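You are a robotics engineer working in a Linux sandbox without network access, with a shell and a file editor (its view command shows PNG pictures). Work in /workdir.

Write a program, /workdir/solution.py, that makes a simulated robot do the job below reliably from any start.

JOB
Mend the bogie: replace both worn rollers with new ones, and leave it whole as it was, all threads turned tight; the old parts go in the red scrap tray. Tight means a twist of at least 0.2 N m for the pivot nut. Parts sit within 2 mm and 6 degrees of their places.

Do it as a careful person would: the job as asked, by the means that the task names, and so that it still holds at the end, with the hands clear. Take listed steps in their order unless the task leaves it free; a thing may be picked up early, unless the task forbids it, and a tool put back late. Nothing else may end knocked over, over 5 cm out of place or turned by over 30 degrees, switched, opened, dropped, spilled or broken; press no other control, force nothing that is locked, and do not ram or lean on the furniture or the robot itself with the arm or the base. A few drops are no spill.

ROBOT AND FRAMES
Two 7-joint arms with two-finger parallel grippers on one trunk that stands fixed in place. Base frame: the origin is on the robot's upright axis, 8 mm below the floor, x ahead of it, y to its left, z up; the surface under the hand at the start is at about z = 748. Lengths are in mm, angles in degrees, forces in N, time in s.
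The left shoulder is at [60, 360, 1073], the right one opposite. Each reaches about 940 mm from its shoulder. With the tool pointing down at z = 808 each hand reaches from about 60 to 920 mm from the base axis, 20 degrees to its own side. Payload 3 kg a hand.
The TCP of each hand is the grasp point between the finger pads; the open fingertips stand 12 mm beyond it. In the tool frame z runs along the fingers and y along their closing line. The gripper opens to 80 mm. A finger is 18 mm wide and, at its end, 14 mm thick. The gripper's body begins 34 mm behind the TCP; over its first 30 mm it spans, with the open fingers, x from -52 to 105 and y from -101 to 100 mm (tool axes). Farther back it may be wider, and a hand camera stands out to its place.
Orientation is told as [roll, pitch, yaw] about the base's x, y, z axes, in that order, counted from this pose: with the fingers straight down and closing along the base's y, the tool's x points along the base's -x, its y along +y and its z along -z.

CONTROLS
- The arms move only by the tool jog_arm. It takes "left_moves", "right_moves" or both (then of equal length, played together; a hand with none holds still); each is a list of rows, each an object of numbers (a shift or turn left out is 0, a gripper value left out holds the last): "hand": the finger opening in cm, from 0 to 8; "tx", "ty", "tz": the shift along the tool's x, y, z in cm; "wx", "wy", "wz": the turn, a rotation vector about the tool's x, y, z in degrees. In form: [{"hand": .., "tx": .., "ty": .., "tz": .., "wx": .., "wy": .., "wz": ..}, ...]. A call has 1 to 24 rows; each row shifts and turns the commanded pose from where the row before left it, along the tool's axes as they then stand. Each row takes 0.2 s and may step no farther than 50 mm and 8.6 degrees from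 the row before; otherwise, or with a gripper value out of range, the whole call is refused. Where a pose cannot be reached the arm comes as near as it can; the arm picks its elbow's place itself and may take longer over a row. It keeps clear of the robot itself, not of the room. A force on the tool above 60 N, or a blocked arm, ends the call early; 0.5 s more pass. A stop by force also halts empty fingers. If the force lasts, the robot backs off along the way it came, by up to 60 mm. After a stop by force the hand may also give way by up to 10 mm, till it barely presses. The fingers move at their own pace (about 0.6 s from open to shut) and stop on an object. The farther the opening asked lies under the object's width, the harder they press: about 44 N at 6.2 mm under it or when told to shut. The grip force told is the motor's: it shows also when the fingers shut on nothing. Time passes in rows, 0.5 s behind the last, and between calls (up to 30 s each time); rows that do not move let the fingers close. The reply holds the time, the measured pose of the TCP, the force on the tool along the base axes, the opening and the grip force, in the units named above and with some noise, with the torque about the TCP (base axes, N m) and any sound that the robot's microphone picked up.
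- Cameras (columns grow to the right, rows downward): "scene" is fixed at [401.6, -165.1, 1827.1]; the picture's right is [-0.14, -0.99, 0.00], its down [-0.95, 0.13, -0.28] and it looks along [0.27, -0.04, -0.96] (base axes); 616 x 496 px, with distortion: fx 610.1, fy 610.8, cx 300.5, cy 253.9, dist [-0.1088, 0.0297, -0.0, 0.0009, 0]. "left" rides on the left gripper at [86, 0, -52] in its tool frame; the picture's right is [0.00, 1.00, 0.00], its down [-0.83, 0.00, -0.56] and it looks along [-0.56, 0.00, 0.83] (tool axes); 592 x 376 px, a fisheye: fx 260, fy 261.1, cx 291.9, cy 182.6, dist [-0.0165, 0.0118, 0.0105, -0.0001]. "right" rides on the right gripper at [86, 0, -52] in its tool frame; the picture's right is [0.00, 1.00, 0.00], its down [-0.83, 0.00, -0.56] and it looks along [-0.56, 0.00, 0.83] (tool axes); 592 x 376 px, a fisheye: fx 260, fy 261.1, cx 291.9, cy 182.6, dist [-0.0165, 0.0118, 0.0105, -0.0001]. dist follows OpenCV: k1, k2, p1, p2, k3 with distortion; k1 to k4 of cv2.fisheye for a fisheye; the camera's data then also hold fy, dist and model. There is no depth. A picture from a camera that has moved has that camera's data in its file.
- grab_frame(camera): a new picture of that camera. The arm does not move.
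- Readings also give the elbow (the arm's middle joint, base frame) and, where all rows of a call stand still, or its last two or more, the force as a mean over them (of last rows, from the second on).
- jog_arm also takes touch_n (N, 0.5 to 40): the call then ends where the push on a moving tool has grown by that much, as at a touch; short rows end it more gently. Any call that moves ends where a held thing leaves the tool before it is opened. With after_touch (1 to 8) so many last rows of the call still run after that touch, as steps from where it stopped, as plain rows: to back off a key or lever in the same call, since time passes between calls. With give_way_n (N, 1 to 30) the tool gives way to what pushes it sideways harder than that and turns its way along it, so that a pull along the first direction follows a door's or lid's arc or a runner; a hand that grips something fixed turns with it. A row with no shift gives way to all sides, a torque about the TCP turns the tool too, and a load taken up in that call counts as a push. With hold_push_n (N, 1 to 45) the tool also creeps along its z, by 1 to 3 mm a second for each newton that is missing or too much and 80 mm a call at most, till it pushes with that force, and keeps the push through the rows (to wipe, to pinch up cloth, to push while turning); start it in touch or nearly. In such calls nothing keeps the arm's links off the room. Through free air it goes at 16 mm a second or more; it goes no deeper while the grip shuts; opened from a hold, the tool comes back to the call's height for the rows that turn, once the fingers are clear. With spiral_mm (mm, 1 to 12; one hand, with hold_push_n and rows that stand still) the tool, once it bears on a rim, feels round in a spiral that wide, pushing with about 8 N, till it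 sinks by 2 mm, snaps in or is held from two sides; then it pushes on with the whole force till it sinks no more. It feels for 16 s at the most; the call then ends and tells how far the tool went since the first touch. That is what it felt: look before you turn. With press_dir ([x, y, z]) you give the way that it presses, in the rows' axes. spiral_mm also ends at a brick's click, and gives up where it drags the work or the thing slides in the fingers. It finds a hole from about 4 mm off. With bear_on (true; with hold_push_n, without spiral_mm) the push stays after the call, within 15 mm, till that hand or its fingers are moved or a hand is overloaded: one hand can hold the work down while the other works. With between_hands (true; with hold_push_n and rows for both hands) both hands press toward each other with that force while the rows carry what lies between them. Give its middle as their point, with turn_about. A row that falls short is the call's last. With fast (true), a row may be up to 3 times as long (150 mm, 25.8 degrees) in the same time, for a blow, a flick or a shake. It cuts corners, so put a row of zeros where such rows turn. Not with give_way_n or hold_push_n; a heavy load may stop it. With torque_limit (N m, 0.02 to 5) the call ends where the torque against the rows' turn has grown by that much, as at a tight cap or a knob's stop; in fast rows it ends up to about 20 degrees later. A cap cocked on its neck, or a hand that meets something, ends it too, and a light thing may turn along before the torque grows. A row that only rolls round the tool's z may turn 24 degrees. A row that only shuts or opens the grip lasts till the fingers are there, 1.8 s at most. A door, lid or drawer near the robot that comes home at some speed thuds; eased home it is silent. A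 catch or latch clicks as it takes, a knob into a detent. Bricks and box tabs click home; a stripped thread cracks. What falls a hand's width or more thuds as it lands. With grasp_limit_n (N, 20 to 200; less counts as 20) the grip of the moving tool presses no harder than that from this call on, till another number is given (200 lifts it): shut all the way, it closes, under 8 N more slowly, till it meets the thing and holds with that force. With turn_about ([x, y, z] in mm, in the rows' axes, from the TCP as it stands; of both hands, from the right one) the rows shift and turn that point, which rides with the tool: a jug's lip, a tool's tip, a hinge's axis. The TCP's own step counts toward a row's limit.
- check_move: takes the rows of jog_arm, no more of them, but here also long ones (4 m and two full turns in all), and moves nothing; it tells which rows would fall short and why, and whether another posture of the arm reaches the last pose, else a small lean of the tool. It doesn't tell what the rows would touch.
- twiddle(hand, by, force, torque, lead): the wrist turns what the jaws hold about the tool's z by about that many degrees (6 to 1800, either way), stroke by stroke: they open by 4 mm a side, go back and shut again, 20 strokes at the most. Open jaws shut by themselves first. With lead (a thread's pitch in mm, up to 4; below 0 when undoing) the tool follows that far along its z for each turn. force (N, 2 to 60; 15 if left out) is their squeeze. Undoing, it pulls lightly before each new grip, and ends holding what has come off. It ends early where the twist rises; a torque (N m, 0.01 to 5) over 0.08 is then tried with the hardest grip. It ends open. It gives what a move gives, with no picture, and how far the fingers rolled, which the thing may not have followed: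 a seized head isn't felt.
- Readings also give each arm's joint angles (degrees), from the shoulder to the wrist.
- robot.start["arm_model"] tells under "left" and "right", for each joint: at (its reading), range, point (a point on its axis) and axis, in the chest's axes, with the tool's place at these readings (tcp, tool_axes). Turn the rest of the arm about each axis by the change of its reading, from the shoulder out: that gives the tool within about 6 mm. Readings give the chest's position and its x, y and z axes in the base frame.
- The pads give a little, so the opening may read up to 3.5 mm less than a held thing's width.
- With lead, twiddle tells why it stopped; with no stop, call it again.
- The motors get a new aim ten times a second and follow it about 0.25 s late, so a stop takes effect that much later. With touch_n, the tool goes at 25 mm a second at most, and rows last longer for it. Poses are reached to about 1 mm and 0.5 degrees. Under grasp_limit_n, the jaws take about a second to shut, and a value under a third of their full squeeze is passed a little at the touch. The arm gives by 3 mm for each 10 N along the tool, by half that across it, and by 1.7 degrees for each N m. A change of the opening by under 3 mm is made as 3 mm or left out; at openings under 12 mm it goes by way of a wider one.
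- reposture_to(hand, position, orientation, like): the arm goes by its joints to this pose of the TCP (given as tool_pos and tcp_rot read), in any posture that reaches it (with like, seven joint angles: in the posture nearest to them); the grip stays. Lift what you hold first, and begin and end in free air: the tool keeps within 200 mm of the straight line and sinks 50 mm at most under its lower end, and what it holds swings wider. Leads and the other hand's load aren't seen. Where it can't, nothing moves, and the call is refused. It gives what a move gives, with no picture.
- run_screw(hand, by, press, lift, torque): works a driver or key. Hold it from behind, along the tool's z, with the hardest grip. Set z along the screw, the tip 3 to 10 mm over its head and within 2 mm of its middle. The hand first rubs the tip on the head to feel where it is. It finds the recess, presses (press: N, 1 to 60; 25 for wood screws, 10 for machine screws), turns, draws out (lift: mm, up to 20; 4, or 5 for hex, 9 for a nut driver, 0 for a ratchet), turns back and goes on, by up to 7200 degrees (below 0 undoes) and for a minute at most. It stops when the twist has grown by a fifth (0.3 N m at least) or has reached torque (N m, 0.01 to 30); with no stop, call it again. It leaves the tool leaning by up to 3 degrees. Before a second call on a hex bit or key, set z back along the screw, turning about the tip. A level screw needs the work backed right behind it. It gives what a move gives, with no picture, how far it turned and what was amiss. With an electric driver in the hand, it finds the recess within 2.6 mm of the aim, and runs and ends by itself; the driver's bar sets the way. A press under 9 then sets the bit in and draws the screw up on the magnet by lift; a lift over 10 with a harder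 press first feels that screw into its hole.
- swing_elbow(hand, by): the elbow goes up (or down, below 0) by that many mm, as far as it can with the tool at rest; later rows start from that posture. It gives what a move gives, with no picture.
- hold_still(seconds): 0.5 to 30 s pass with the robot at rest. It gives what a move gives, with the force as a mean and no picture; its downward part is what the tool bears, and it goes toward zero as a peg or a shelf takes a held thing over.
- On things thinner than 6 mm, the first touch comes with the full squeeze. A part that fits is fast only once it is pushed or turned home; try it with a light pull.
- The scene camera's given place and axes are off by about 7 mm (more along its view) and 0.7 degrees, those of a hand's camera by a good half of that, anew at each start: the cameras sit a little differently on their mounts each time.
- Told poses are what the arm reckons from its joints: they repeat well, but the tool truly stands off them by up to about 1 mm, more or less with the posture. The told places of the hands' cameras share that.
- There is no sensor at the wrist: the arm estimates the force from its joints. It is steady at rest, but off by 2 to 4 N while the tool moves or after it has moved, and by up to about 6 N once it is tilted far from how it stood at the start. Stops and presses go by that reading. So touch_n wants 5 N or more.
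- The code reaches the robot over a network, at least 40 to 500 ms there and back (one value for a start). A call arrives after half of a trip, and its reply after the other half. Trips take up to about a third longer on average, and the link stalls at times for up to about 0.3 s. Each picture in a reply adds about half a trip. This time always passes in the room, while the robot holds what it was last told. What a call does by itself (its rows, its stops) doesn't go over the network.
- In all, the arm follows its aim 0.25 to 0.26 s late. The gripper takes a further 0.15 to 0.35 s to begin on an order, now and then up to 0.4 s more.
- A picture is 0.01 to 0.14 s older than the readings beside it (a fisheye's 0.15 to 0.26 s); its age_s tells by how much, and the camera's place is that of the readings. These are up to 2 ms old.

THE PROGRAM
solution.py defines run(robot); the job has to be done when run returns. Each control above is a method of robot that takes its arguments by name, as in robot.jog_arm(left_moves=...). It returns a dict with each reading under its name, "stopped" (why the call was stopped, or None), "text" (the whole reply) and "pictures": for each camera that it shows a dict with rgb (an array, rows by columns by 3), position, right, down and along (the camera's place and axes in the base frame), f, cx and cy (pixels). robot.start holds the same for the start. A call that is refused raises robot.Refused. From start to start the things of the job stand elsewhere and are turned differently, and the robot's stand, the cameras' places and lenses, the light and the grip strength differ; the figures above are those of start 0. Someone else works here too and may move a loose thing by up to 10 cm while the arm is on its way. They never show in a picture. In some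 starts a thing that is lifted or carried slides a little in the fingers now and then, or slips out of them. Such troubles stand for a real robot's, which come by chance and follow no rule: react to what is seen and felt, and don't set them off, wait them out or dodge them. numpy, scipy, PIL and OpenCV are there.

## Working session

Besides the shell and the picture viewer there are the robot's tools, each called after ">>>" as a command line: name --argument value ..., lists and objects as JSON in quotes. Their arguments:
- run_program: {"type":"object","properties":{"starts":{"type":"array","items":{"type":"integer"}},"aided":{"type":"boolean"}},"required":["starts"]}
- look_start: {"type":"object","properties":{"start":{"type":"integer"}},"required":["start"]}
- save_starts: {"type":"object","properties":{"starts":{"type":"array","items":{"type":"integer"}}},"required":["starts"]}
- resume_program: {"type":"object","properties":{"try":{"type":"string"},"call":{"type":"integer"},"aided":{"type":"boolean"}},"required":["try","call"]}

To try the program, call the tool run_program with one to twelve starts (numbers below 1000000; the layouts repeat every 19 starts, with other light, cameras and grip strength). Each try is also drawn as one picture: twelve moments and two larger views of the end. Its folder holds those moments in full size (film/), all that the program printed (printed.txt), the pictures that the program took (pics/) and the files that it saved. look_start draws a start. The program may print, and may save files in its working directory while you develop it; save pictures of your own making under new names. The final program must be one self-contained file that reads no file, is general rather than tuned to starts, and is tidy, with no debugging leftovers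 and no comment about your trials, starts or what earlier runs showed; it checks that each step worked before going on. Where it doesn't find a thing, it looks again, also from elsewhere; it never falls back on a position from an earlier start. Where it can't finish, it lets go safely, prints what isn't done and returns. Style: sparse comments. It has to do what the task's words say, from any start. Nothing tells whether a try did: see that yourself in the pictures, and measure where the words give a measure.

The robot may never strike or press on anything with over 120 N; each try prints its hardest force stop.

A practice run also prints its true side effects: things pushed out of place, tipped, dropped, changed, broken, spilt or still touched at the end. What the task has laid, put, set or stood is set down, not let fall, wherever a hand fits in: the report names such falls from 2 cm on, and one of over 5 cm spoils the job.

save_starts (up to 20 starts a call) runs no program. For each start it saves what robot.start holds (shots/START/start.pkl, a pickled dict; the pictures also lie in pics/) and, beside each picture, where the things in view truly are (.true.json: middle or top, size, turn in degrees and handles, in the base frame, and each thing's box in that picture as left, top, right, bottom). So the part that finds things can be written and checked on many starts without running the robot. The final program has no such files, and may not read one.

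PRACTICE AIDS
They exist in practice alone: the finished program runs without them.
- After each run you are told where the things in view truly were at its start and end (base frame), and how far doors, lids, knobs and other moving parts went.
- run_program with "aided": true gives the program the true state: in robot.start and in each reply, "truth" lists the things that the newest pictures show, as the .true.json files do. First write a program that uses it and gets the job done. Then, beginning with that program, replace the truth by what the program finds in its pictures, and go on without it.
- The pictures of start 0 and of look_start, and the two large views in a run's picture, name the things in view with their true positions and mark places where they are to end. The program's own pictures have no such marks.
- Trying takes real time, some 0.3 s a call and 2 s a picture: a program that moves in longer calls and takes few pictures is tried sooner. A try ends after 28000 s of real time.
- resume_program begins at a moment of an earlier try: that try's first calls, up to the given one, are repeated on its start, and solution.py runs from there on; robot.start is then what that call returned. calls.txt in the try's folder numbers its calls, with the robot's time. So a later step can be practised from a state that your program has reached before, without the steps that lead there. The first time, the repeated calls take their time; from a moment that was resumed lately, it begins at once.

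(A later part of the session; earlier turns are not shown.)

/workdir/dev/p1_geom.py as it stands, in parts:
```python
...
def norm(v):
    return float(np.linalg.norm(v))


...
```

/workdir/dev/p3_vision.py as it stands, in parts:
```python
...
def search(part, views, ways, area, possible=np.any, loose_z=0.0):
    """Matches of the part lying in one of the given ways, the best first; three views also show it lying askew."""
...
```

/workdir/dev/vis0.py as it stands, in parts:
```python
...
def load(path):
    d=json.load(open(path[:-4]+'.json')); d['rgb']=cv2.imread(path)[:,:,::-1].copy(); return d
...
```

>>> run_program --starts '[1,2,3,4,5,6,7,8,9,10,11,12]' --aided true

```text
start 1: the program ran to its end; ended at 822 s after 322 calls; force stops 0; side effects: none; picture: runs/020_start1/film.png
truly, at the start (base frame, mm): side plate middle [756.0, 94.0, 842.0], turned -85.0 degrees; new roller middle [646.0, 251.0, 768.0], turned -109.0 degrees; new roller middle [800.0, 271.0, 768.0], turned 84.0 degrees; pivot nut middle [756.0, 94.0, 854.0], turned -85.0 degrees; worn roller middle [752.0, 142.0, 806.0], turned -85.0 degrees; worn roller middle [761.0, 46.0, 806.0], turned -85.0 degrees; red scrap tray top [792.0, -124.0, 742.0], turned -85.0 degrees
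truly, at the end (base frame, mm): side plate middle [756.0, 94.0, 842.0], turned -85.0 degrees; new roller middle [761.0, 46.0, 806.0], turned -148.0 degrees; new roller middle [752.0, 142.0, 806.0], turned 59.0 degrees; pivot nut middle [756.0, 94.0, 854.0], turned 141.0 degrees; worn roller middle [787.0, -71.0, 772.0], turned -85.0 degrees; worn roller middle [798.0, -176.0, 772.0], turned -70.0 degrees; red scrap tray top [792.0, -124.0, 742.0], turned -85.0 degrees
The bogie is mended.

start 2: the program ran to its end; ended at 757 s after 280 calls; force stops 0; side effects: none; picture: runs/020_start2/film.png
truly, at the start (base frame, mm): side plate middle [775.0, -38.0, 834.0], turned -96.0 degrees; new roller middle [699.0, 157.0, 760.0], turned 174.0 degrees; new roller middle [824.0, 199.0, 760.0], turned -71.0 degrees; pivot nut middle [775.0, -38.0, 847.0], turned -2.0 degrees; worn roller middle [781.0, 10.0, 798.0], turned -96.0 degrees; worn roller middle [770.0, -86.0, 798.0], turned -96.0 degrees; red scrap tray top [766.0, -258.0, 734.0], turned -96.0 degrees
truly, at the end (base frame, mm): side plate middle [775.0, -38.0, 834.0], turned -96.0 degrees; new roller middle [770.0, -86.0, 798.0], turned -177.0 degrees; new roller middle [781.0, 10.0, 798.0], turned -94.0 degrees; pivot nut middle [775.0, -38.0, 847.0], turned 129.0 degrees; worn roller middle [773.0, -206.0, 764.0], turned -111.0 degrees; worn roller middle [762.0, -311.0, 764.0], turned -82.0 degrees; red scrap tray top [766.0, -258.0, 734.0], turned -96.0 degrees
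The bogie is mended.

start 3: the program ran to its end; ended at 1117 s after 432 calls; force stops 0; side effects: none; picture: runs/020_start3/film.png
truly, at the start (base frame, mm): side plate middle [778.0, 70.0, 841.0], turned -84.0 degrees; new roller middle [620.0, 100.0, 767.0], turned 15.0 degrees; new roller middle [671.0, 338.0, 767.0], turned 16.0 degrees; pivot nut middle [778.0, 70.0, 854.0], turned -84.0 degrees; worn roller middle [773.0, 118.0, 805.0], turned -84.0 degrees; worn roller middle [782.0, 22.0, 805.0], turned -84.0 degrees; red scrap tray top [814.0, -147.0, 741.0], turned -84.0 degrees; red steel tray middle [814.0, -147.0, 755.0], turned -84.0 degrees
truly, at the end (base frame, mm): side plate middle [778.0, 70.0, 841.0], turned -84.0 degrees; new roller middle [773.0, 118.0, 805.0], turned 5.0 degrees; new roller middle [782.0, 22.0, 805.0], turned 28.0 degrees; pivot nut middle [778.0, 70.0, 854.0], turned -98.0 degrees; worn roller middle [788.0, -101.0, 771.0], turned -145.0 degrees; worn roller middle [818.0, -197.0, 771.0], turned -66.0 degrees; red scrap tray top [813.0, -141.0, 741.0], turned -85.0 degrees
t491 TROUBLE follow the worn roller is no longer where it was
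t816 TROUBLE follow the pivot nut is no longer where it was
The bogie is mended.

start 4: the program ran to its end; ended at 741 s after 273 calls; force stops 0; side effects: none; picture: runs/020_start4/film.png
truly, at the start (base frame, mm): side plate middle [738.0, -128.0, 835.0], turned -96.0 degrees; new roller middle [692.0, 14.0, 761.0], turned 65.0 degrees; new roller middle [812.0, 176.0, 761.0], turned 118.0 degrees; pivot nut middle [738.0, -128.0, 851.0], turned 132.0 degrees; worn roller middle [743.0, -80.0, 799.0], turned -96.0 degrees; worn roller middle [732.0, -176.0, 799.0], turned -96.0 degrees; red scrap tray top [729.0, -348.0, 735.0], turned -96.0 degrees; red steel tray middle [729.0, -348.0, 749.0], turned -96.0 degrees
truly, at the end (base frame, mm): side plate middle [738.0, -128.0, 835.0], turned -96.0 degrees; new roller middle [732.0, -176.0, 799.0], turned 43.0 degrees; new roller middle [743.0, -80.0, 799.0], turned 84.0 degrees; pivot nut middle [738.0, -128.0, 848.0], turned 70.0 degrees; worn roller middle [735.0, -297.0, 765.0], turned -126.0 degrees; worn roller middle [724.0, -400.0, 765.0], turned 9.0 degrees; red scrap tray top [729.0, -348.0, 735.0], turned -96.0 degrees; red steel tray middle [729.0, -348.0, 749.0], turned -96.0 degrees
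The bogie is mended.

start 5: the program ran to its end; ended at 676 s after 249 calls; force stops 0; side effects: none; picture: runs/020_start5/film.png
truly, at the start (base frame, mm): side plate middle [762.0, -30.0, 843.0], turned -93.0 degrees; new roller middle [846.0, 232.0, 769.0], turned -14.0 degrees; new roller middle [715.0, 267.0, 769.0], turned -160.0 degrees; pivot nut middle [762.0, -30.0, 860.0], turned -172.0 degrees; worn roller middle [764.0, 18.0, 807.0], turned -93.0 degrees; worn roller middle [759.0, -78.0, 807.0], turned -93.0 degrees; red scrap tray top [766.0, -250.0, 743.0], turned -93.0 degrees; red steel tray middle [766.0, -250.0, 757.0], turned -93.0 degrees
truly, at the end (base frame, mm): side plate middle [762.0, -30.0, 843.0], turned -93.0 degrees; new roller middle [764.0, 18.0, 807.0], turned -62.0 degrees; new roller middle [759.0, -78.0, 807.0], turned 169.0 degrees; pivot nut middle [762.0, -30.0, 856.0], turned 132.0 degrees; worn roller middle [769.0, -199.0, 773.0], turned -108.0 degrees; worn roller middle [766.0, -303.0, 773.0], turned -78.0 degrees; red scrap tray top [766.0, -250.0, 743.0], turned -93.0 degrees
The bogie is mended.

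start 6: the program ran to its end; ended at 813 s after 289 calls; force stops 0; side effects: none; picture: runs/020_start6/film.png
truly, at the start (base frame, mm): side plate middle [747.0, 51.0, 835.0], turned -86.0 degrees; new roller middle [763.0, 249.0, 761.0], turned -11.0 degrees; new roller middle [634.0, 297.0, 761.0], turned -10.0 degrees; pivot nut middle [747.0, 51.0, 849.0], turned 81.0 degrees; worn roller middle [743.0, 99.0, 799.0], turned -86.0 degrees; worn roller middle [750.0, 4.0, 799.0], turned -86.0 degrees; red scrap tray top [776.0, -167.0, 735.0], turned -86.0 degrees; red steel tray middle [776.0, -167.0, 749.0], turned -86.0 degrees
truly, at the end (base frame, mm): side plate middle [747.0, 51.0, 835.0], turned -87.0 degrees; new roller middle [743.0, 99.0, 799.0], turned -37.0 degrees; new roller middle [750.0, 3.0, 799.0], turned -50.0 degrees; pivot nut middle [747.0, 51.0, 848.0], turned -103.0 degrees; worn roller middle [774.0, -115.0, 765.0], turned -86.0 degrees; worn roller middle [782.0, -222.0, 765.0], turned -71.0 degrees; red scrap tray top [776.0, -167.0, 735.0], turned -86.0 degrees
The bogie is mended.

start 7: the program ran to its end; ended at 788 s after 288 calls; force stops 0; side effects: none; picture: runs/020_start7/film.png
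truly, at the start (base frame, mm): side plate middle [762.0, 68.0, 840.0], turned -87.0 degrees; new roller middle [852.0, 252.0, 766.0], turned 73.0 degrees; new roller middle [781.0, 410.0, 766.0], turned -165.0 degrees; pivot nut middle [762.0, 68.0, 853.0], turned -87.0 degrees; worn roller middle [760.0, 116.0, 804.0], turned -87.0 degrees; worn roller middle [764.0, 20.0, 804.0], turned -87.0 degrees; red scrap tray top [787.0, -151.0, 740.0], turned -87.0 degrees; red steel tray middle [787.0, -151.0, 754.0], turned -87.0 degrees
truly, at the end (base frame, mm): side plate middle [762.0, 68.0, 840.0], turned -87.0 degrees; new roller middle [760.0, 116.0, 804.0], turned 30.0 degrees; new roller middle [764.0, 20.0, 804.0], turned 158.0 degrees; pivot nut middle [762.0, 68.0, 853.0], turned 140.0 degrees; worn roller middle [785.0, -100.0, 770.0], turned -87.0 degrees; worn roller middle [794.0, -205.0, 770.0], turned -72.0 degrees; red scrap tray top [788.0, -152.0, 740.0], turned -87.0 degrees
The bogie is mended.

start 8: the program ran to its end; ended at 690 s after 244 calls; force stops 0; side effects: none; picture: runs/020_start8/film.png
truly, at the start (base frame, mm): side plate middle [769.0, -121.0, 853.0], turned -93.0 degrees; new roller middle [827.0, 204.0, 779.0], turned 91.0 degrees; new roller middle [615.0, -39.0, 779.0], turned -13.0 degrees; pivot nut middle [769.0, -121.0, 869.0], turned -168.0 degrees; worn roller middle [771.0, -73.0, 817.0], turned -93.0 degrees; worn roller middle [766.0, -169.0, 817.0], turned -93.0 degrees; red scrap tray top [773.0, -341.0, 753.0], turned -93.0 degrees; red steel tray middle [773.0, -341.0, 767.0], turned -93.0 degrees
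truly, at the end (base frame, mm): side plate middle [769.0, -121.0, 853.0], turned -93.0 degrees; new roller middle [771.0, -73.0, 817.0], turned 61.0 degrees; new roller middle [766.0, -169.0, 817.0], turned -135.0 degrees; pivot nut middle [769.0, -121.0, 865.0], turned 130.0 degrees; worn roller middle [777.0, -289.0, 783.0], turned -125.0 degrees; worn roller middle [772.0, -393.0, 783.0], turned 73.0 degrees; red scrap tray top [773.0, -341.0, 753.0], turned -93.0 degrees; red steel tray middle [773.0, -341.0, 767.0], turned -93.0 degrees
The bogie is mended.

start 9: the program ran to its end; ended at 763 s after 287 calls; force stops 0; side effects: none; picture: runs/020_start9/film.png
truly, at the start (base frame, mm): side plate middle [776.0, -106.0, 835.0], turned -90.0 degrees; new roller middle [853.0, 126.0, 761.0], turned 106.0 degrees; new roller middle [668.0, -16.0, 761.0], turned -92.0 degrees; pivot nut middle [776.0, -106.0, 851.0], turned -169.0 degrees; worn roller middle [775.0, -58.0, 799.0], turned -90.0 degrees; worn roller middle [776.0, -154.0, 799.0], turned -90.0 degrees; red scrap tray top [791.0, -326.0, 735.0], turned -90.0 degrees; red steel tray middle [791.0, -326.0, 749.0], turned -90.0 degrees
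truly, at the end (base frame, mm): side plate middle [776.0, -106.0, 835.0], turned -90.0 degrees; new roller middle [775.0, -58.0, 799.0], turned 62.0 degrees; new roller middle [776.0, -154.0, 799.0], turned 179.0 degrees; pivot nut middle [776.0, -106.0, 847.0], turned -104.0 degrees; worn roller middle [791.0, -274.0, 765.0], turned -120.0 degrees; worn roller middle [790.0, -378.0, 765.0], turned 0.0 degrees; red scrap tray top [791.0, -326.0, 735.0], turned -90.0 degrees
The bogie is mended.

start 10: the program ran to its end; ended at 1409 s after 729 calls; force stops 0; side effects: lr new on the floor; picture: runs/020_start10/film.png
truly, at the start (base frame, mm): side plate middle [797.0, -102.0, 853.0], turned -96.0 degrees; new roller middle [655.0, -99.0, 779.0], turned 64.0 degrees; new roller middle [738.0, 141.0, 779.0], turned 61.0 degrees; pivot nut middle [797.0, -102.0, 870.0], turned -106.0 degrees; worn roller middle [802.0, -54.0, 817.0], turned -96.0 degrees; worn roller middle [792.0, -149.0, 817.0], turned -96.0 degrees; red scrap tray top [788.0, -322.0, 753.0], turned -96.0 degrees
truly, at the end (base frame, mm): side plate middle [637.0, 39.0, 754.0], turned -120.0 degrees; new roller middle [655.0, -99.0, 779.0], turned 64.0 degrees; new roller middle [485.0, -629.0, 38.0], turned -97.0 degrees; pivot nut middle [617.0, -281.0, 757.0], turned -150.0 degrees; worn roller middle [794.0, -269.0, 783.0], turned -111.0 degrees; worn roller middle [783.0, -372.0, 783.0], turned -81.0 degrees; red scrap tray top [788.0, -322.0, 753.0], turned -96.0 degrees
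t521 TROUBLE follow the new roller is no longer where it was
t634 TROUBLE comb_bench the new roller cannot be found
t717 TROUBLE comb_bench the new roller cannot be found
t939 TROUBLE follow the new roller is no longer where it was
t983 TROUBLE comb_bench the new roller cannot be found
t1071 TROUBLE comb_bench the new roller cannot be found
t1285 TROUBLE follow the new roller is no longer where it was
t1398 TROUBLE comb_bench the new roller cannot be found
t1409 TROUBLE transfer the new roller could not be brought to its place (the new roller cannot be found; the new roller is no longer 
Stopped because the new roller could not be brought to its place (the new roller cannot be found; the new roller is no longer where it was; the new roller slipped out). Not done: fit the new rollers and the side plate; fit the nut and turn it tight; check the scrap tray.

start 11: the program ran to its end; ended at 740 s after 356 calls; force stops 1, the hardest at 70 N; side effects: lr plate on the floor; lr new was dropped, not set down; lr plate was dropped, not set down; picture: runs/020_start11/film.png
truly, at the start (base frame, mm): side plate middle [760.0, -116.0, 839.0], turned -94.0 degrees; new roller middle [651.0, -13.0, 765.0], turned -66.0 degrees; new roller middle [764.0, 181.0, 765.0], turned 65.0 degrees; pivot nut middle [760.0, -116.0, 854.0], turned -16.0 degrees; worn roller middle [764.0, -69.0, 803.0], turned -94.0 degrees; worn roller middle [756.0, -164.0, 803.0], turned -94.0 degrees; red scrap tray top [758.0, -337.0, 739.0], turned -94.0 degrees; red steel tray middle [758.0, -337.0, 753.0], turned -94.0 degrees
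truly, at the end (base frame, mm): side plate middle [296.0, -21.0, 0.0], turned 61.0 degrees; new roller middle [756.0, -165.0, 803.0], turned -41.0 degrees; new roller middle [764.0, -68.0, 803.0], turned 42.0 degrees; pivot nut middle [599.0, -236.0, 742.0], turned 150.0 degrees; worn roller middle [763.0, -284.0, 769.0], turned -129.0 degrees; worn roller middle [756.0, -389.0, 769.0], turned 12.0 degrees; red scrap tray top [761.0, -337.0, 739.0], turned -95.0 degrees; red steel tray middle [761.0, -337.0, 753.0], turned -95.0 degrees
t553 TROUBLE comb_bench the side plate cannot be found
t598 TROUBLE comb_bench the side plate cannot be found
t644 TROUBLE comb_bench the side plate cannot be found
t690 TROUBLE comb_bench the side plate cannot be found
t735 TROUBLE comb_bench the side plate cannot be found
t738 TROUBLE transfer the side plate could not be brought to its place (the side plate slipped out; the side plate cannot be found)
Stopped because the side plate could not be brought to its place (the side plate slipped out; the side plate cannot be found). Not done: fit the new rollers and the side plate; fit the nut and turn it tight; check the scrap tray.

start 12: the program ran to its end; ended at 862 s after 350 calls; force stops 0; side effects: none; picture: runs/020_start12/film.png
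truly, at the start (base frame, mm): side plate middle [768.0, -54.0, 851.0], turned -87.0 degrees; new roller middle [756.0, 102.0, 777.0], turned 79.0 degrees; new roller middle [749.0, 262.0, 777.0], turned 144.0 degrees; pivot nut middle [768.0, -54.0, 867.0], turned 78.0 degrees; worn roller middle [766.0, -6.0, 815.0], turned -87.0 degrees; worn roller middle [770.0, -102.0, 815.0], turned -87.0 degrees; red scrap tray top [793.0, -273.0, 751.0], turned -87.0 degrees; red steel tray middle [793.0, -273.0, 765.0], turned -87.0 degrees
truly, at the end (base frame, mm): side plate middle [768.0, -54.0, 851.0], turned -88.0 degrees; new roller middle [766.0, -6.0, 815.0], turned 64.0 degrees; new roller middle [770.0, -102.0, 815.0], turned 131.0 degrees; pivot nut middle [768.0, -54.0, 864.0], turned -175.0 degrees; worn roller middle [791.0, -221.0, 781.0], turned -116.0 degrees; worn roller middle [797.0, -326.0, 781.0], turned 153.0 degrees; red scrap tray top [793.0, -273.0, 751.0], turned -87.0 degrees
The bogie is mended.
```

```bash
cd /workdir; cat > dev/drops.py <<'EOF'
import sys,re,glob,pickle,numpy as np
for f in sorted(sum([glob.glob('runs/%s*/trace.txt'%a) for a in sys.argv[1:]],[])):
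    b=pickle.load(open(f[:-9]+'state.pkl','rb'))['bogie']; out=[]; cur=None; forced=False
    for l in open(f):
        if l.startswith('## DROP'): forced=l[8:12]+l[l.index('['):].strip()
        elif 'TROUBLE' in l and l.strip().endswith('slipped out'): cur=forced or 'REAL '+l.split(' the ')[-1][:4]; forced=False
        elif l.startswith('>> drag'): out.append('drag')
        elif cur and l.startswith('-- recognise') and ' True ' in l:
            p=np.array([float(x) for x in re.search(r'\[(.*?)\]',l).group(1).split()]); q=(p-b[0])@b[1]
            out.append('%s>%s'%(cur,'seat' if 'seated=True' in l else '[%.0f %.0f %.0f]l%.0f'%(*q,float(re.search(r' l([\d.]+)',l).group(1))))); cur=None
    print(f[9:-10],'; '.join(out),cur or '')
EOF
python3 dev/drops.py 020; grep -n -B12 -A3 "slipped" runs/020_start11/trace.txt | tail -32 | sed -E 's/ q\[[^]]*\]//' | cut -c1-200; grep -n "STOP.*60\|force on" runs/020_start11/trace.txt | cut -c1-250
```

```text
start1 side[-111 149 144]>[-97 86 5]l0; new [166 97 182]>[166 97 30]l0; drag; pivo[-8 142 148]>[5 155 7]l0 
start10 new [93 42 181]>[-520 -138 29]l90 
start11 new [187 10 182]>[209 13 30]l0; side[-69 44 145]>[-58 174 5]l0 side[-8 19 144]
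start12 worn[-49 -0 153]>seat; worn[-49 1 134]>seat; worn[48 1 182]>seat; worn[48 -1 172]>seat 
start2 new [120 -9 181]>[124 -7 30]l0 
start3 REAL worn>[-162 196 30]l0; REAL worn>[-123 189 29]l90; new [275 81 155]>[268 43 30]l0; new [268 42 155]>[267 43 30]l0; new [-47 0 181]>[75 112 29]l90; new [-60 144 186]>[-33 106 30]l0 
start4 REAL side>[-178 161 5]l0; side[-179 162 145]>[-175 156 5]l0; side[0 -1 145]>seat 
start5 side[-248 168 42]>[-249 170 5]l0 
start6 worn[48 -0 173]>seat; pivo[50 156 29]>[46 160 7]l0 
start7 pivo[-14 133 148]>[-96 77 7]l0; new [63 -9 182]>[181 -91 30]l0 
start8 side[213 169 145]>[191 152 5]l0 
start9 pivo[-91 102 148]>[-87 101 7]l0; side[-180 179 114]>[-180 180 5]l0 
302--- follow side plate True [582.1 -159.6 739.1] y29.5 l0.0 ag0.98 co0.89 ERR [0.1 0.4 -0.9] dy-0.5 tilt180
303-212   jog_arm t497 r [582.8 -158.9 789.5] [0.2 0.1 29.6] w71.0 F[-0 0 0]  
304-213   jog_arm t500 r [582.1 -159.9 747.9] [-0.2 -0.3 29.6] w71.0 F[-2 1 0] {'touch_n': 7} 
305-214   pic#53 right 
306--- follow side plate True [581.6 -159.4 739.1] y29.5 l0.0 ag0.86 co0.93 ERR [-0.4 0.6 -0.9] dy-0.5 tilt180
307-215   jog_arm t502 r [582.0 -159.9 748.0] [-0.2 -0.3 29.6] w45.5 F[-2 1 0]  
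308-216   jog_arm t503 r [581.8 -160.3 767.9] [-0.2 -0.3 29.6] w45.2 F[0 0 -4]  
309-217   jog_arm t505 r [581.3 -159.4 887.0] [-0.2 -0.3 29.6] w45.2 F[0 -1 -3]  
310->> put 
311-218   jog_arm t507 r [740.4 -121.9 887.1] [0.0 0.0 79.5] w55.4 F[-1 -0 0]  
312-## DROP side plate [-8 19 144]
313-219   jog_arm t509 r [740.4 -122.0 887.0] [-0.1 0.0 79.1] w0.0 F[0 0 0]   SOUND [('heard', 'thud')]
314:!! TROUBLE in put : the side plate slipped out
315->> recover 
316-220   jog_arm t510 l [478.8 399.9 1077.7] [0.1 -0.3 0.2] w79.9 F[0 -0 -1]  
317-221   jog_arm t511 r [740.4 -122.0 886.9] [-0.1 0.0 79.1] w49.5 F[0 0 0]  
--
500-348   jog_arm t729 r [480.7 -399.8 1080.5] [-0.1 -0.2 0.0] w79.5 F[-1 1 0]  
501-349   jog_arm t731 l [540.1 440.2 1110.1] [0.3 -15.1 -35.2] w79.9 F[-2 -0 -1]  
502-350   pic#97 left 
503-351   jog_arm t733 l [479.8 399.5 1079.8] [0.0 0.0 0.1] w79.9 F[-0 -2 1]  
504-352   jog_arm t735 r [540.5 -439.9 1109.4] [0.0 -14.8 35.2] w79.5 F[-1 0 0]  
505-353   pic#98 right 
506--- sits_at side plate False [759.6 -116.0 838.1] y85.5 l0.0 ag0.00 co-0.00 ERR [463.6 -95.0 838.1] dy24.5 tilt180
507--- recognise side plate False seated=False [740.4 -122.1 878.1] y79.0 l0.3 ag0.00 co-0.00 ERR [444.4 -101.1 878.1] dy18.0 tilt180
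508-!! TROUBLE in comb_bench : the side plate cannot be found
509->> recover 
510-354   jog_arm t738 l [480.0 399.6 1080.3] [0.0 0.0 0.1] w79.9 F[0 -1 -0]  
511-355   jog_arm t738 r [540.4 -439.8 1109.4] [0.0 -14.8 35.1] w79.5 F[-1 0 0]  
512:!! TROUBLE in transfer : the side plate could not be brought to its place (the side plate slipped out; the side plate cannot be found)
513->> withdraw 
514-356   jog_arm t740 r [479.3 -400.3 1079.5] [0.2 -0.1 -0.2] w79.5 F[0 -1 0]  
207:148   jog_arm t392 l [761.3 -63.9 823.4] [0.4 -10.8 -62.2] w57.4 F[5 -6 -7] q[21 68 18 52 -13 52 -28] {'hold_push_n': 12, 'spiral_mm': 5} STOP r 4: the force on the tool passed its limit at 70 N (the readings are from after the stop)
```

```bash
cd /workdir; grep -n -B6 -A45 "DROP" runs/020_start10/trace.txt | grep -v "jog_arm.*w80\|jog_arm.*w79\|pic#.. [a-z]* $" | sed -E 's/ q\[[^]]*\]//' | cut -c1-200 | tail -50
```

```text
159--- follow new roller True [737.6 140.3 778.2] y0.0 l0.0 ag0.79 co1.00 ERR [-0.4 -0.7 -0.8] dy0.0 tilt0
160-117   jog_arm t300 r [738.1 141.1 796.6] [0.1 -24.6 44.9] w57.8 F[0 0 -1]  
161-118   jog_arm t301 r [737.8 140.4 816.0] [0.1 -24.6 45.0] w57.8 F[0 1 -7]  
162-119   jog_arm t303 r [737.4 139.6 949.0] [0.1 -24.6 44.9] w57.8 F[-1 -2 -4]  
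163->> put 
164-120   jog_arm t305 r [765.0 -5.1 947.3] [0.4 -24.9 49.0] w67.6 F[-0 -0 -1]   SOUND [('heard', 'thud')]
165:## DROP new roller [93 42 181]
166-121   jog_arm t307 r [765.1 -5.3 947.2] [0.4 -24.9 48.9] w0.0 F[-0 -0 -1]  
167-!! TROUBLE in put : the new roller slipped out
168->> recover 
170-123   jog_arm t309 r [765.1 -5.3 947.3] [0.4 -24.9 48.9] w49.6 F[-0 -0 -1]   SOUND [('heard', 'thud')]
171->> find new roller
173-125   pic#26 right new roller [622 -261 38] y-110 t90
175-127   pic#27 right new roller [485 -629 38] y-97 t90
178--- sits_at new roller False [791.1 -150.3 818.0] y83.9 l0.0 ag0.04 co-0.02 ERR [136.1 -51.3 39.0] dy0.0 tilt0
179--- sits_at new roller False [801.5 -54.7 816.2] y83.9 l0.0 ag0.00 co0.00 ERR [146.5 44.3 37.2] dy0.0 tilt0
180--- recognise new roller False seated=False [764.4 -5.9 928.8] y4.1 l0.4 ag0.02 co-0.00 ERR [109.4 93.1 149.8] dy0.0 tilt0
181->> comb_bench new roller
188--- sits_at new roller False [791.2 -150.1 815.5] y83.9 l0.0 ag0.02 co0.01 ERR [136.2 -51.1 36.5] dy0.0 tilt0
189--- sits_at new roller False [801.5 -54.7 816.2] y83.9 l0.0 ag0.00 co0.00 ERR [146.5 44.3 37.2] dy0.0 tilt0
190--- recognise new roller False seated=False [764.4 -5.9 928.8] y4.1 l0.4 ag0.00 co-0.01 ERR [109.4 93.1 149.8] dy0.0 tilt0
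197--- sits_at new roller False [791.3 -150.1 817.3] y83.9 l0.0 ag0.00 co-0.02 ERR [136.3 -51.1 38.3] dy0.0 tilt0
198--- sits_at new roller False [801.5 -54.7 816.2] y83.9 l0.0 ag0.00 co0.00 ERR [146.5 44.3 37.2] dy0.0 tilt0
199--- recognise new roller True seated=False [878.1 -634.5 777.2] y-68.0 l90.0 ag0.59 co0.48 ERR [223.1 -535.5 -1.8] dy0.0 tilt0
207--- sits_at new roller False [791.2 -150.1 816.2] y83.9 l0.0 ag0.00 co0.00 ERR [136.2 -51.1 37.2] dy0.0 tilt0
208--- sits_at new roller False [801.5 -54.7 816.2] y83.9 l0.0 ag0.00 co0.00 ERR [146.5 44.3 37.2] dy0.0 tilt0
209--- recognise new roller False seated=False [878.1 -634.5 777.2] y-68.0 l90.0 ag0.11 co0.14 ERR [223.1 -535.5 -1.8] dy0.0 tilt0
210->> comb_bench new roller
```

```bash
cd /workdir; sed -n 190,222p runs/020_start11/trace.txt | sed -E 's/ q\[[^]]*\]//' | cut -c1-200; grep -h "spiral" runs/0{14,16,18,20}_*/trace.txt | sed -E 's/.*STOP r [0-9]*: //' | cut -c1-70 | sort | uniq -c; grep -h -B1 "spiral" runs/0{18,20}_*/trace.txt | sed -E 's/ q\[[^]]*\]//' | cut -c1-100 | head -40
```

```text
136   pic#30 left 
-- follow new roller True [763.3 93.6 764.1] y0.0 l0.0 ag1.00 co0.70 ERR [-0.7 -0.4 -0.9] dy0.0 tilt0
137   jog_arm t360 l [763.5 93.8 823.9] [0.2 -10.0 -44.6] w79.9 F[-1 0 -0]  
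138   jog_arm t364 l [763.4 93.9 782.4] [0.2 -10.0 -45.1] w79.9 F[-1 -1 1] {'touch_n': 7} 
139   pic#31 left 
-- follow new roller True [763.6 93.5 764.1] y-0.0 l0.0 ag0.74 co0.78 ERR [-0.4 -0.5 -0.9] dy0.0 tilt0
140   jog_arm t366 l [763.5 94.2 782.5] [0.1 -10.1 -45.0] w57.4 F[-2 1 1]  
141   jog_arm t367 l [763.2 93.4 802.0] [0.1 -10.0 -45.0] w57.4 F[-2 -0 -12]  
142   jog_arm t369 l [764.0 94.3 934.2] [0.1 -10.0 -45.0] w57.4 F[0 0 -10]  
>> put 
143   jog_arm t371 l [761.3 -67.9 933.8] [-0.1 -10.2 -64.6] w57.4 F[-1 0 -10]  
144   pic#32 left new roller [761 -69 917] y33 t0
-- check_grip held [2.7 -0.5 15.8] [-65.2 -157.6 5.6] | [760.9 -68.2 917.8] y-19.6 l0.2 ag0.99 co0.67 ERR [-0.1 0.8 0.8] dy0.0 tilt0
145   jog_arm t372 l [764.3 -68.2 913.2] [-0.1 -10.2 -64.6] w57.4 F[-0 -0 -11]  
146   pic#33 left new roller [764 -69 895] y33 t0
-- check_grip held [3.2 -0.8 16.3] [-65.2 -157.6 5.6] | [763.5 -68.3 896.6] y-19.6 l0.2 ag0.99 co0.69 ERR [-0.5 0.7 1.6] dy0.0 tilt0
147   jog_arm t378 l [763.8 -67.7 820.7] [0.1 -10.2 -64.6] w57.4 F[-2 -3 -9] {'touch_n': 7} STOP r 24: touch
148   jog_arm t392 l [761.3 -63.9 823.4] [0.4 -10.8 -62.2] w57.4 F[5 -6 -7] {'hold_push_n': 12, 'spiral_mm': 5} STOP r 4: the force on the tool passed its limit at 70 N (the readings are from after th
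149   pic#34 left new roller [763 -68 803] y42 t0
-- check_grip held [2.0 -0.9 18.7] [-65.2 -157.6 5.6] | [761.4 -65.6 804.6] y-17.1 l0.8 ag0.87 co0.69 ERR [-1.6 2.4 1.6] dy0.0 tilt0
150   jog_arm t394 l [761.4 -63.9 823.6] [0.4 -10.8 -62.3] w79.9 F[-1 -0 1]  
151   jog_arm t395 l [761.1 -64.1 848.0] [0.4 -10.8 -62.3] w79.9 F[-0 -1 -2]  
152   jog_arm t396 l [760.7 -63.9 888.9] [0.4 -10.8 -62.3] w79.9 F[-2 1 -0]  
153   pic#35 left 
-- sits_at new roller True [762.4 -67.2 803.8] y-19.9 l0.0 ag0.99 co0.72 ERR [-0.6 0.8 0.8] dy0.0 tilt0
>> transfer new roller
>> pick new roller
-- best_grip right [651.9 -12.2 782.1] yaw 30 tilt 10
154   jog_arm t398 l [760.8 -64.1 933.9] [0.4 -10.8 -62.3] w79.9 F[-1 0 0]  
155   jog_arm t402 l [478.6 400.5 1078.0] [0.1 -0.3 0.2] w79.9 F[-1 -2 -0]  
156   jog_arm t405 r [628.6 -25.2 934.5] [0.1 -9.9 30.1] w79.9 F[0 1 0]  
157   pic#36 right 
-- follow new roller True [651.1 -12.8 764.1] y-0.0 l0.0 ag1.00 co0.81 ERR [0.1 0.2 -0.9] dy0.0 tilt0
      1 123   jog_arm t328 r [802.0 -53.2 835.4] [-0.3 -10.5 65.6] w58.0 F[-2 
      1 127   jog_arm t350 l [742.9 -80.3 817.1] [0.1 -9.4 -63.8] w57.1 F[20 -
      1 128   jog_arm t344 l [765.2 16.0 826.4] [-0.2 -9.7 -62.5] w58.0 F[-0 0
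      1 129   jog_arm t363 l [771.1 -72.5 834.3] [-0.1 -26.0 -60.9] w56.9 F[-5
      1 149   jog_arm t404 r [732.0 -175.7 817.8] [0.5 1.0 53.2] w57.0 F[-2 -0
      1 151   jog_arm t419 r [765.8 -168.7 834.8] [-0.2 -0.7 -79.7] w57.1 F[10
      1 155   jog_arm t391 r [754.0 -144.4 834.7] [-0.3 0.3 -65.7] w58.0 F[-1 
      1 165   jog_arm t420 r [761.3 -30.3 875.1] [0.0 0.7 26.6] w24.4 F[10 4 -
      1 166   jog_arm t438 l [744.1 -64.8 826.3] [0.3 -10.6 -78.7] w57.1 F[23 
      1 168   jog_arm t467 l [743.7 98.9 817.8] [0.3 -8.3 -58.5] w58.0 F[-2 -9
      1 189   jog_arm t469 l [766.6 -6.5 833.8] [0.4 -9.7 -59.3] w56.9 F[10 -5
      1 202   jog_arm t477 r [769.9 -120.3 863.7] [0.1 1.5 86.5] w45.5 F[-8 -4
     44 it sank and bears again, or is held from two sides
      1 the force on the tool passed its limit at 70 N (the readings are from 
      1 the held thing left the tool
194   jog_arm t463 r [739.9 -228.6 867.9] [0.4 0.1 83.5] w45.3 F[-0 2 -3] {'touch_n': 7} STOP r 10: 
195   jog_arm t469 r [739.8 -227.5 859.7] [0.4 0.4 86.5] w45.3 F[-1 -0 -2] {'hold_push_n': 12, 'spir
--
196   jog_arm t483 l [778.0 69.5 878.9] [0.2 -0.2 -24.7] w24.5 F[-0 0 -0] {'touch_n': 7} STOP r 6: t
197   jog_arm t486 l [776.5 70.4 873.0] [0.0 -0.2 -24.6] w24.5 F[-0 -0 -1] {'hold_push_n': 12, 'spir
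--
164   jog_arm t403 r [761.7 -30.2 879.8] [0.0 0.2 26.2] w24.4 F[2 -2 -2] {'touch_n': 7} STOP r 6: to
165   jog_arm t420 r [761.3 -30.3 875.1] [0.0 0.7 26.6] w24.4 F[10 4 -1] {'hold_push_n': 12, 'spiral
--
191   jog_arm t532 l [749.6 2.6 871.6] [0.0 0.0 -71.6] w58.0 F[-1 3 -4] {'touch_n': 7} STOP r 12: to
192   jog_arm t544 l [749.6 2.9 816.6] [-0.1 -0.1 -71.7] w58.0 F[-1 2 -2] {'hold_push_n': 12, 'spira
--
195   jog_arm t518 l [761.6 66.9 875.3] [0.0 0.3 -27.4] w24.6 F[-4 2 0] {'touch_n': 7} STOP r 6: tou
196   jog_arm t536 l [761.6 67.2 870.9] [-0.2 0.9 -28.2] w24.6 F[-1 2 0] {'hold_push_n': 12, 'spiral
--
151   jog_arm t377 r [766.2 -66.5 896.0] [15.6 54.4 144.8] w56.7 F[3 1 -3] {'touch_n': 7} STOP r 8: 
152   jog_arm t390 r [768.6 -62.7 885.7] [14.2 55.5 143.7] w56.7 F[3 2 -4] {'hold_push_n': 12, 'spir
--
201   jog_arm t460 r [769.7 -120.6 870.3] [0.0 0.2 86.4] w45.5 F[2 0 -6] {'touch_n': 7} STOP r 10: t
202   jog_arm t477 r [769.9 -120.3 863.7] [0.1 1.5 86.5] w45.5 F[-8 -4 6] {'hold_push_n': 12, 'spira
--
122   jog_arm t310 r [801.9 -53.3 857.6] [-0.5 -10.5 68.6] w58.0 F[-0 1 -4] {'touch_n': 7} STOP r 20
123   jog_arm t328 r [802.0 -53.2 835.4] [-0.3 -10.5 65.6] w58.0 F[-2 -0 0] {'hold_push_n': 12, 'spi
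--
181   jog_arm t440 l [761.6 45.7 825.8] [0.3 -0.4 -69.7] w56.9 F[-1 1 -2] {'touch_n': 7} STOP r 24: 
182   jog_arm t445 l [761.4 45.6 825.8] [0.1 -0.4 -69.7] w56.9 F[0 1 -2] {'hold_push_n': 12, 'spiral
--
228   jog_arm t525 l [757.6 93.5 852.0] [-0.1 0.4 -85.3] w45.6 F[0 0 -2] {'touch_n': 7} STOP r 12: t
229   jog_arm t529 l [757.2 93.4 851.8] [-0.1 0.3 -85.1] w45.6 F[1 1 0] {'hold_push_n': 12, 'spiral_
--
147   jog_arm t378 l [763.8 -67.7 820.7] [0.1 -10.2 -64.6] w57.4 F[-2 -3 -9] {'touch_n': 7} STOP r 2
148   jog_arm t392 l [761.3 -63.9 823.4] [0.4 -10.8 -62.2] w57.4 F[5 -6 -7] {'hold_push_n': 12, 'spi
--
173   jog_arm t430 r [757.1 -163.5 847.4] [-0.5 -10.0 55.2] w57.1 F[-1 2 -10] {'touch_n': 7} STOP r 
174   jog_arm t436 r [757.3 -163.0 839.6] [-0.3 -9.3 55.0] w57.4 F[-1 0 -7] {'hold_push_n': 12, 'spi
--
188   jog_arm t450 l [766.8 -6.2 853.9] [-0.1 -9.9 -57.6] w56.9 F[0 -3 -4] {'touch_n': 7} STOP r 20:
189   jog_arm t469 l [766.6 -6.5 833.8] [0.4 -9.7 -59.3] w56.9 F[10 -5 1] {'hold_push_n': 12, 'spira
--
252   jog_arm t555 r [769.2 -52.7 887.5] [0.2 -0.2 92.8] w45.2 F[-1 0 -3] {'touch_n': 7} STOP r 6: t
```

```bash
cd /workdir; cat > dev/spirals.py <<'EOF'
import sys,re,glob,pickle,numpy as np
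out=[]
for f in sorted(sum([glob.glob('runs/%s*/trace.txt'%a) for a in sys.argv[1:]],[])):
    L=[l for l in open(f) if 'jog_arm' in l]
    for a,b in zip(L,L[1:]):
        if 'hold_push_n' in b and ' w0.' not in b:
            g=lambda l:(int(re.search(r' t(\d+)',l).group(1)),np.array(re.findall(r'\[(.*?)\]',l)[0].split(),float),np.array(re.findall(r'\[(.*?)\]',l)[2].split(),float),float(re.search(r' w([\d.]+)',l).group(1)))
            A,B=g(a),g(b); T=pickle.load(open(f[:-9]+'state.pkl','rb'))['bogie'][0][2]
            out.append('w%2.0f z%3.0f %s dz%.1f dxy%.1f %ds F%.0f'%(A[3],A[1][2]-T,'S' if 'spiral' in b else 'P',A[1][2]-B[1][2],np.linalg.norm((A[1]-B[1])[:2]),B[0]-A[0],np.linalg.norm(B[2][:2])))
out.sort()
for k in range(0,len(out),4): print(' | '.join(out[k:k+4]))
EOF
python3 dev/spirals.py 016 018 020
```

```text
w24 z140 S dz4.7 dxy0.4 17s F11 | w24 z140 S dz4.8 dxy0.5 5s F3 | w24 z141 S dz5.9 dxy1.7 3s F0 | w24 z146 S dz4.6 dxy0.2 4s F1
w25 z139 S dz4.4 dxy0.3 18s F2 | w45 z120 S dz8.2 dxy1.1 6s F1 | w45 z140 S dz26.8 dxy1.0 6s F2 | w46 z113 S dz0.2 dxy0.4 4s F1
w46 z120 S dz6.6 dxy0.4 17s F9 | w46 z120 S dz7.7 dxy0.5 6s F1 | w57 z 86 S dz-0.3 dxy0.7 4s F0 | w57 z 87 S dz-2.7 dxy4.5 14s F8
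w57 z 87 S dz0.0 dxy0.2 5s F1 | w57 z 88 S dz2.6 dxy0.3 5s F0 | w57 z 89 S dz3.1 dxy0.1 5s F2 | w57 z 92 S dz6.6 dxy0.7 8s F2
w57 z100 S dz13.5 dxy0.5 18s F2 | w57 z101 S dz15.4 dxy0.2 19s F23 | w57 z106 S dz20.1 dxy0.4 19s F11 | w57 z113 S dz7.8 dxy0.5 6s F1
w57 z118 S dz32.6 dxy0.7 7s F1 | w57 z130 S dz44.1 dxy0.4 17s F0 | w57 z134 S dz47.7 dxy0.4 15s F0 | w57 z146 S dz10.3 dxy4.5 13s F4
w58 z 86 S dz-0.1 dxy0.3 3s F1 | w58 z 86 S dz0.0 dxy0.2 3s F0 | w58 z 86 S dz0.0 dxy0.2 6s F2 | w58 z 86 S dz0.0 dxy0.9 11s F1
w58 z 86 S dz0.0 dxy0.9 3s F3 | w58 z 92 S dz0.2 dxy0.4 6s F2 | w58 z102 S dz15.4 dxy0.7 5s F1 | w58 z109 S dz22.2 dxy0.1 18s F2
w58 z116 S dz30.1 dxy0.3 6s F1 | w58 z134 S dz46.7 dxy0.4 22s F0 | w58 z137 S dz50.8 dxy0.7 7s F0 | w58 z140 S dz55.0 dxy0.3 12s F2
```

```bash
cd /workdir; grep -B7 -A12 "no longer" runs/020_start3/trace.txt | grep -v "pic#[0-9]* [a-z]* $" | sed -E 's/ q\[[^]]*\]//; s/jog_arm/j/' | cut -c1-170; grep -h "recognise.*True" runs/020_*/trace.txt | sed -E 's/.*recognise (...).* ag([0-9.]+) co([0-9.]+) ERR \[([^]]*)\].*/\1 \2 \3 \4/' | awk '{e=sqrt($4*$4+$5*$5); if (e>15 || $2<0.62) print}' | sort | tr '\n' ';'
```

```text
168   pic#38 right worn roller [786 -99 814] y-145 t179
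-- check_grip held [10.5 1.1 9.8] [-32.3 42.4 -70.2] | [784.6 -97.7 814.5] y-99.9 l0.2 ag1.00 co0.76 ERR [-1.4 1.3 0.5] dy0.0 tilt179
169   j t487 r [784.0 -99.6 786.3] [0.7 -49.7 4.2] w57.2 F[0 2 -2] {'touch_n': 7} STOP r 14: touch
170   j t488 r [784.4 -100.1 786.8] [0.7 -49.7 4.0] w79.8 F[2 -1 2]  
171   j t490 r [783.9 -99.5 811.0] [0.7 -49.7 4.2] w80.1 F[2 -0 2]  
172   j t491 r [783.6 -99.2 851.1] [0.7 -49.8 4.2] w80.1 F[2 -1 1]  
173   pic#39 right worn roller [785 -92 771] y-145 t180; worn roller [818 -197 771] y-66 t0; red steel tray [813 -140 755] y-85 t0
!! TROUBLE in follow : the worn roller is no longer where it was
>> recover 
174   j t492 l [479.6 400.3 1080.0] [0.1 -0.2 0.0] w49.9 F[1 0 -0]  
175   j t493 r [783.7 -99.3 851.0] [0.7 -49.8 4.2] w80.1 F[2 -1 1]  
176   j t495 r [783.8 -100.1 937.1] [0.6 -49.8 4.3] w80.1 F[1 1 1]  
>> find worn roller
177   j t500 r [791.2 -133.9 947.1] [0.2 -10.0 99.9] w80.1 F[-1 1 0]  
179   j t503 r [749.8 -111.8 946.9] [0.1 -10.2 19.7] w80.1 F[0 1 2]  
181   j t507 r [766.2 -65.6 946.5] [-0.2 -10.3 -60.0] w80.1 F[-0 1 1]  
-- sits_at worn roller False [781.6 21.8 804.6] y95.3 l0.0 ag0.03 co-0.01 ERR [-3.4 113.8 33.6] dy0.0 tilt180
--
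>> tighten 
>> transfer pivot nut
>> pick pivot nut
-- best_grip left [637.5 -30.2 751.2] yaw -30 tilt 0
346   j t813 l [777.2 69.4 937.7] [0.2 0.5 -84.1] w71.5 F[2 -0 -0]  
347   j t816 l [637.8 -29.6 936.1] [-0.1 -0.1 -29.7] w80.1 F[2 1 1]  
!! TROUBLE in follow : the pivot nut is no longer where it was
>> recover 
349   j t817 l [637.8 -29.6 936.1] [-0.1 -0.1 -29.7] w80.1 F[2 1 1]  
350   j t818 r [479.3 -399.9 1079.8] [0.0 0.0 0.0] w80.1 F[2 0 2]  
>> find pivot nut
351   j t822 l [652.5 2.8 947.5] [-0.1 -9.9 -114.0] w80.1 F[2 -0 -1]  
353   j t826 l [606.8 -9.1 946.9] [-0.1 -10.2 -34.3] w80.1 F[4 1 -0]  
355   j t830 l [611.9 -56.6 946.8] [0.2 -10.1 46.2] w80.1 F[2 2 -1]  
-- sits_at pivot nut False [778.0 68.3 865.7] y95.8 l0.0 ag0.47 co0.14 ERR [74.0 6.3 120.7] dy-15.2 tilt0
-- recognise pivot nut True seated=False [704.1 62.0 744.4] y52.6 l0.0 ag0.85 co0.33 ERR [0.1 -0.0 -0.6] dy1.6 tilt0
new 0.47 0.43 220.2 -539.3 -1.8;new 0.49 0.44 222.0 -537.8 -1.8;new 0.52 0.45 222.2 -538.0 -1.8;new 0.53 0.47 222.6 -536.4 -1.8;new 0.53 0.47 223.0 -537.5 -1.8;new 0.54 0.47 219.1 -551.8 -1.8;new 0.54 0.47 223.4 -537.3 -1.8;new 0.54 0.49 213.7 -546.0 -1.8;new 0.56 0.48 214.9 -548.3 -1.8;new 0.56 0.49 225.5 -537.1 -1.8;new 0.57 0.47 224.1 -536.7 -1.8;new 0.57 0.47 224.3 -537.1 -1.8;new 0.57 0.49 225.2 -537.7 -1.8;new 0.57 0.50 223.8 -533.8 -1.8;new 0.58 0.48 224.5 -538.0 -1.8;new 0.58 0.48 224.7 -537.0 -1.8;new 0.58 0.50 223.4 -536.6 -1.8;new 0.58 0.50 224.6 -536.9 -1.8;new 0.58 0.50 224.9 -537.2 -1.8;new 0.59 0.48 223.1 -535.5 -1.8;new 0.59 0.51 225.4 -537.1 -1.8;new 0.60 0.48 224.1 -536.1 -1.8;new 0.60 0.49 224.7 -536.5 -1.8;new 0.60 0.68 5.2 -2.6 1.2;new 0.61 0.44 166.2 -234.0 2.2;new 0.61 0.75 -0.6 0.5 0.1;
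```

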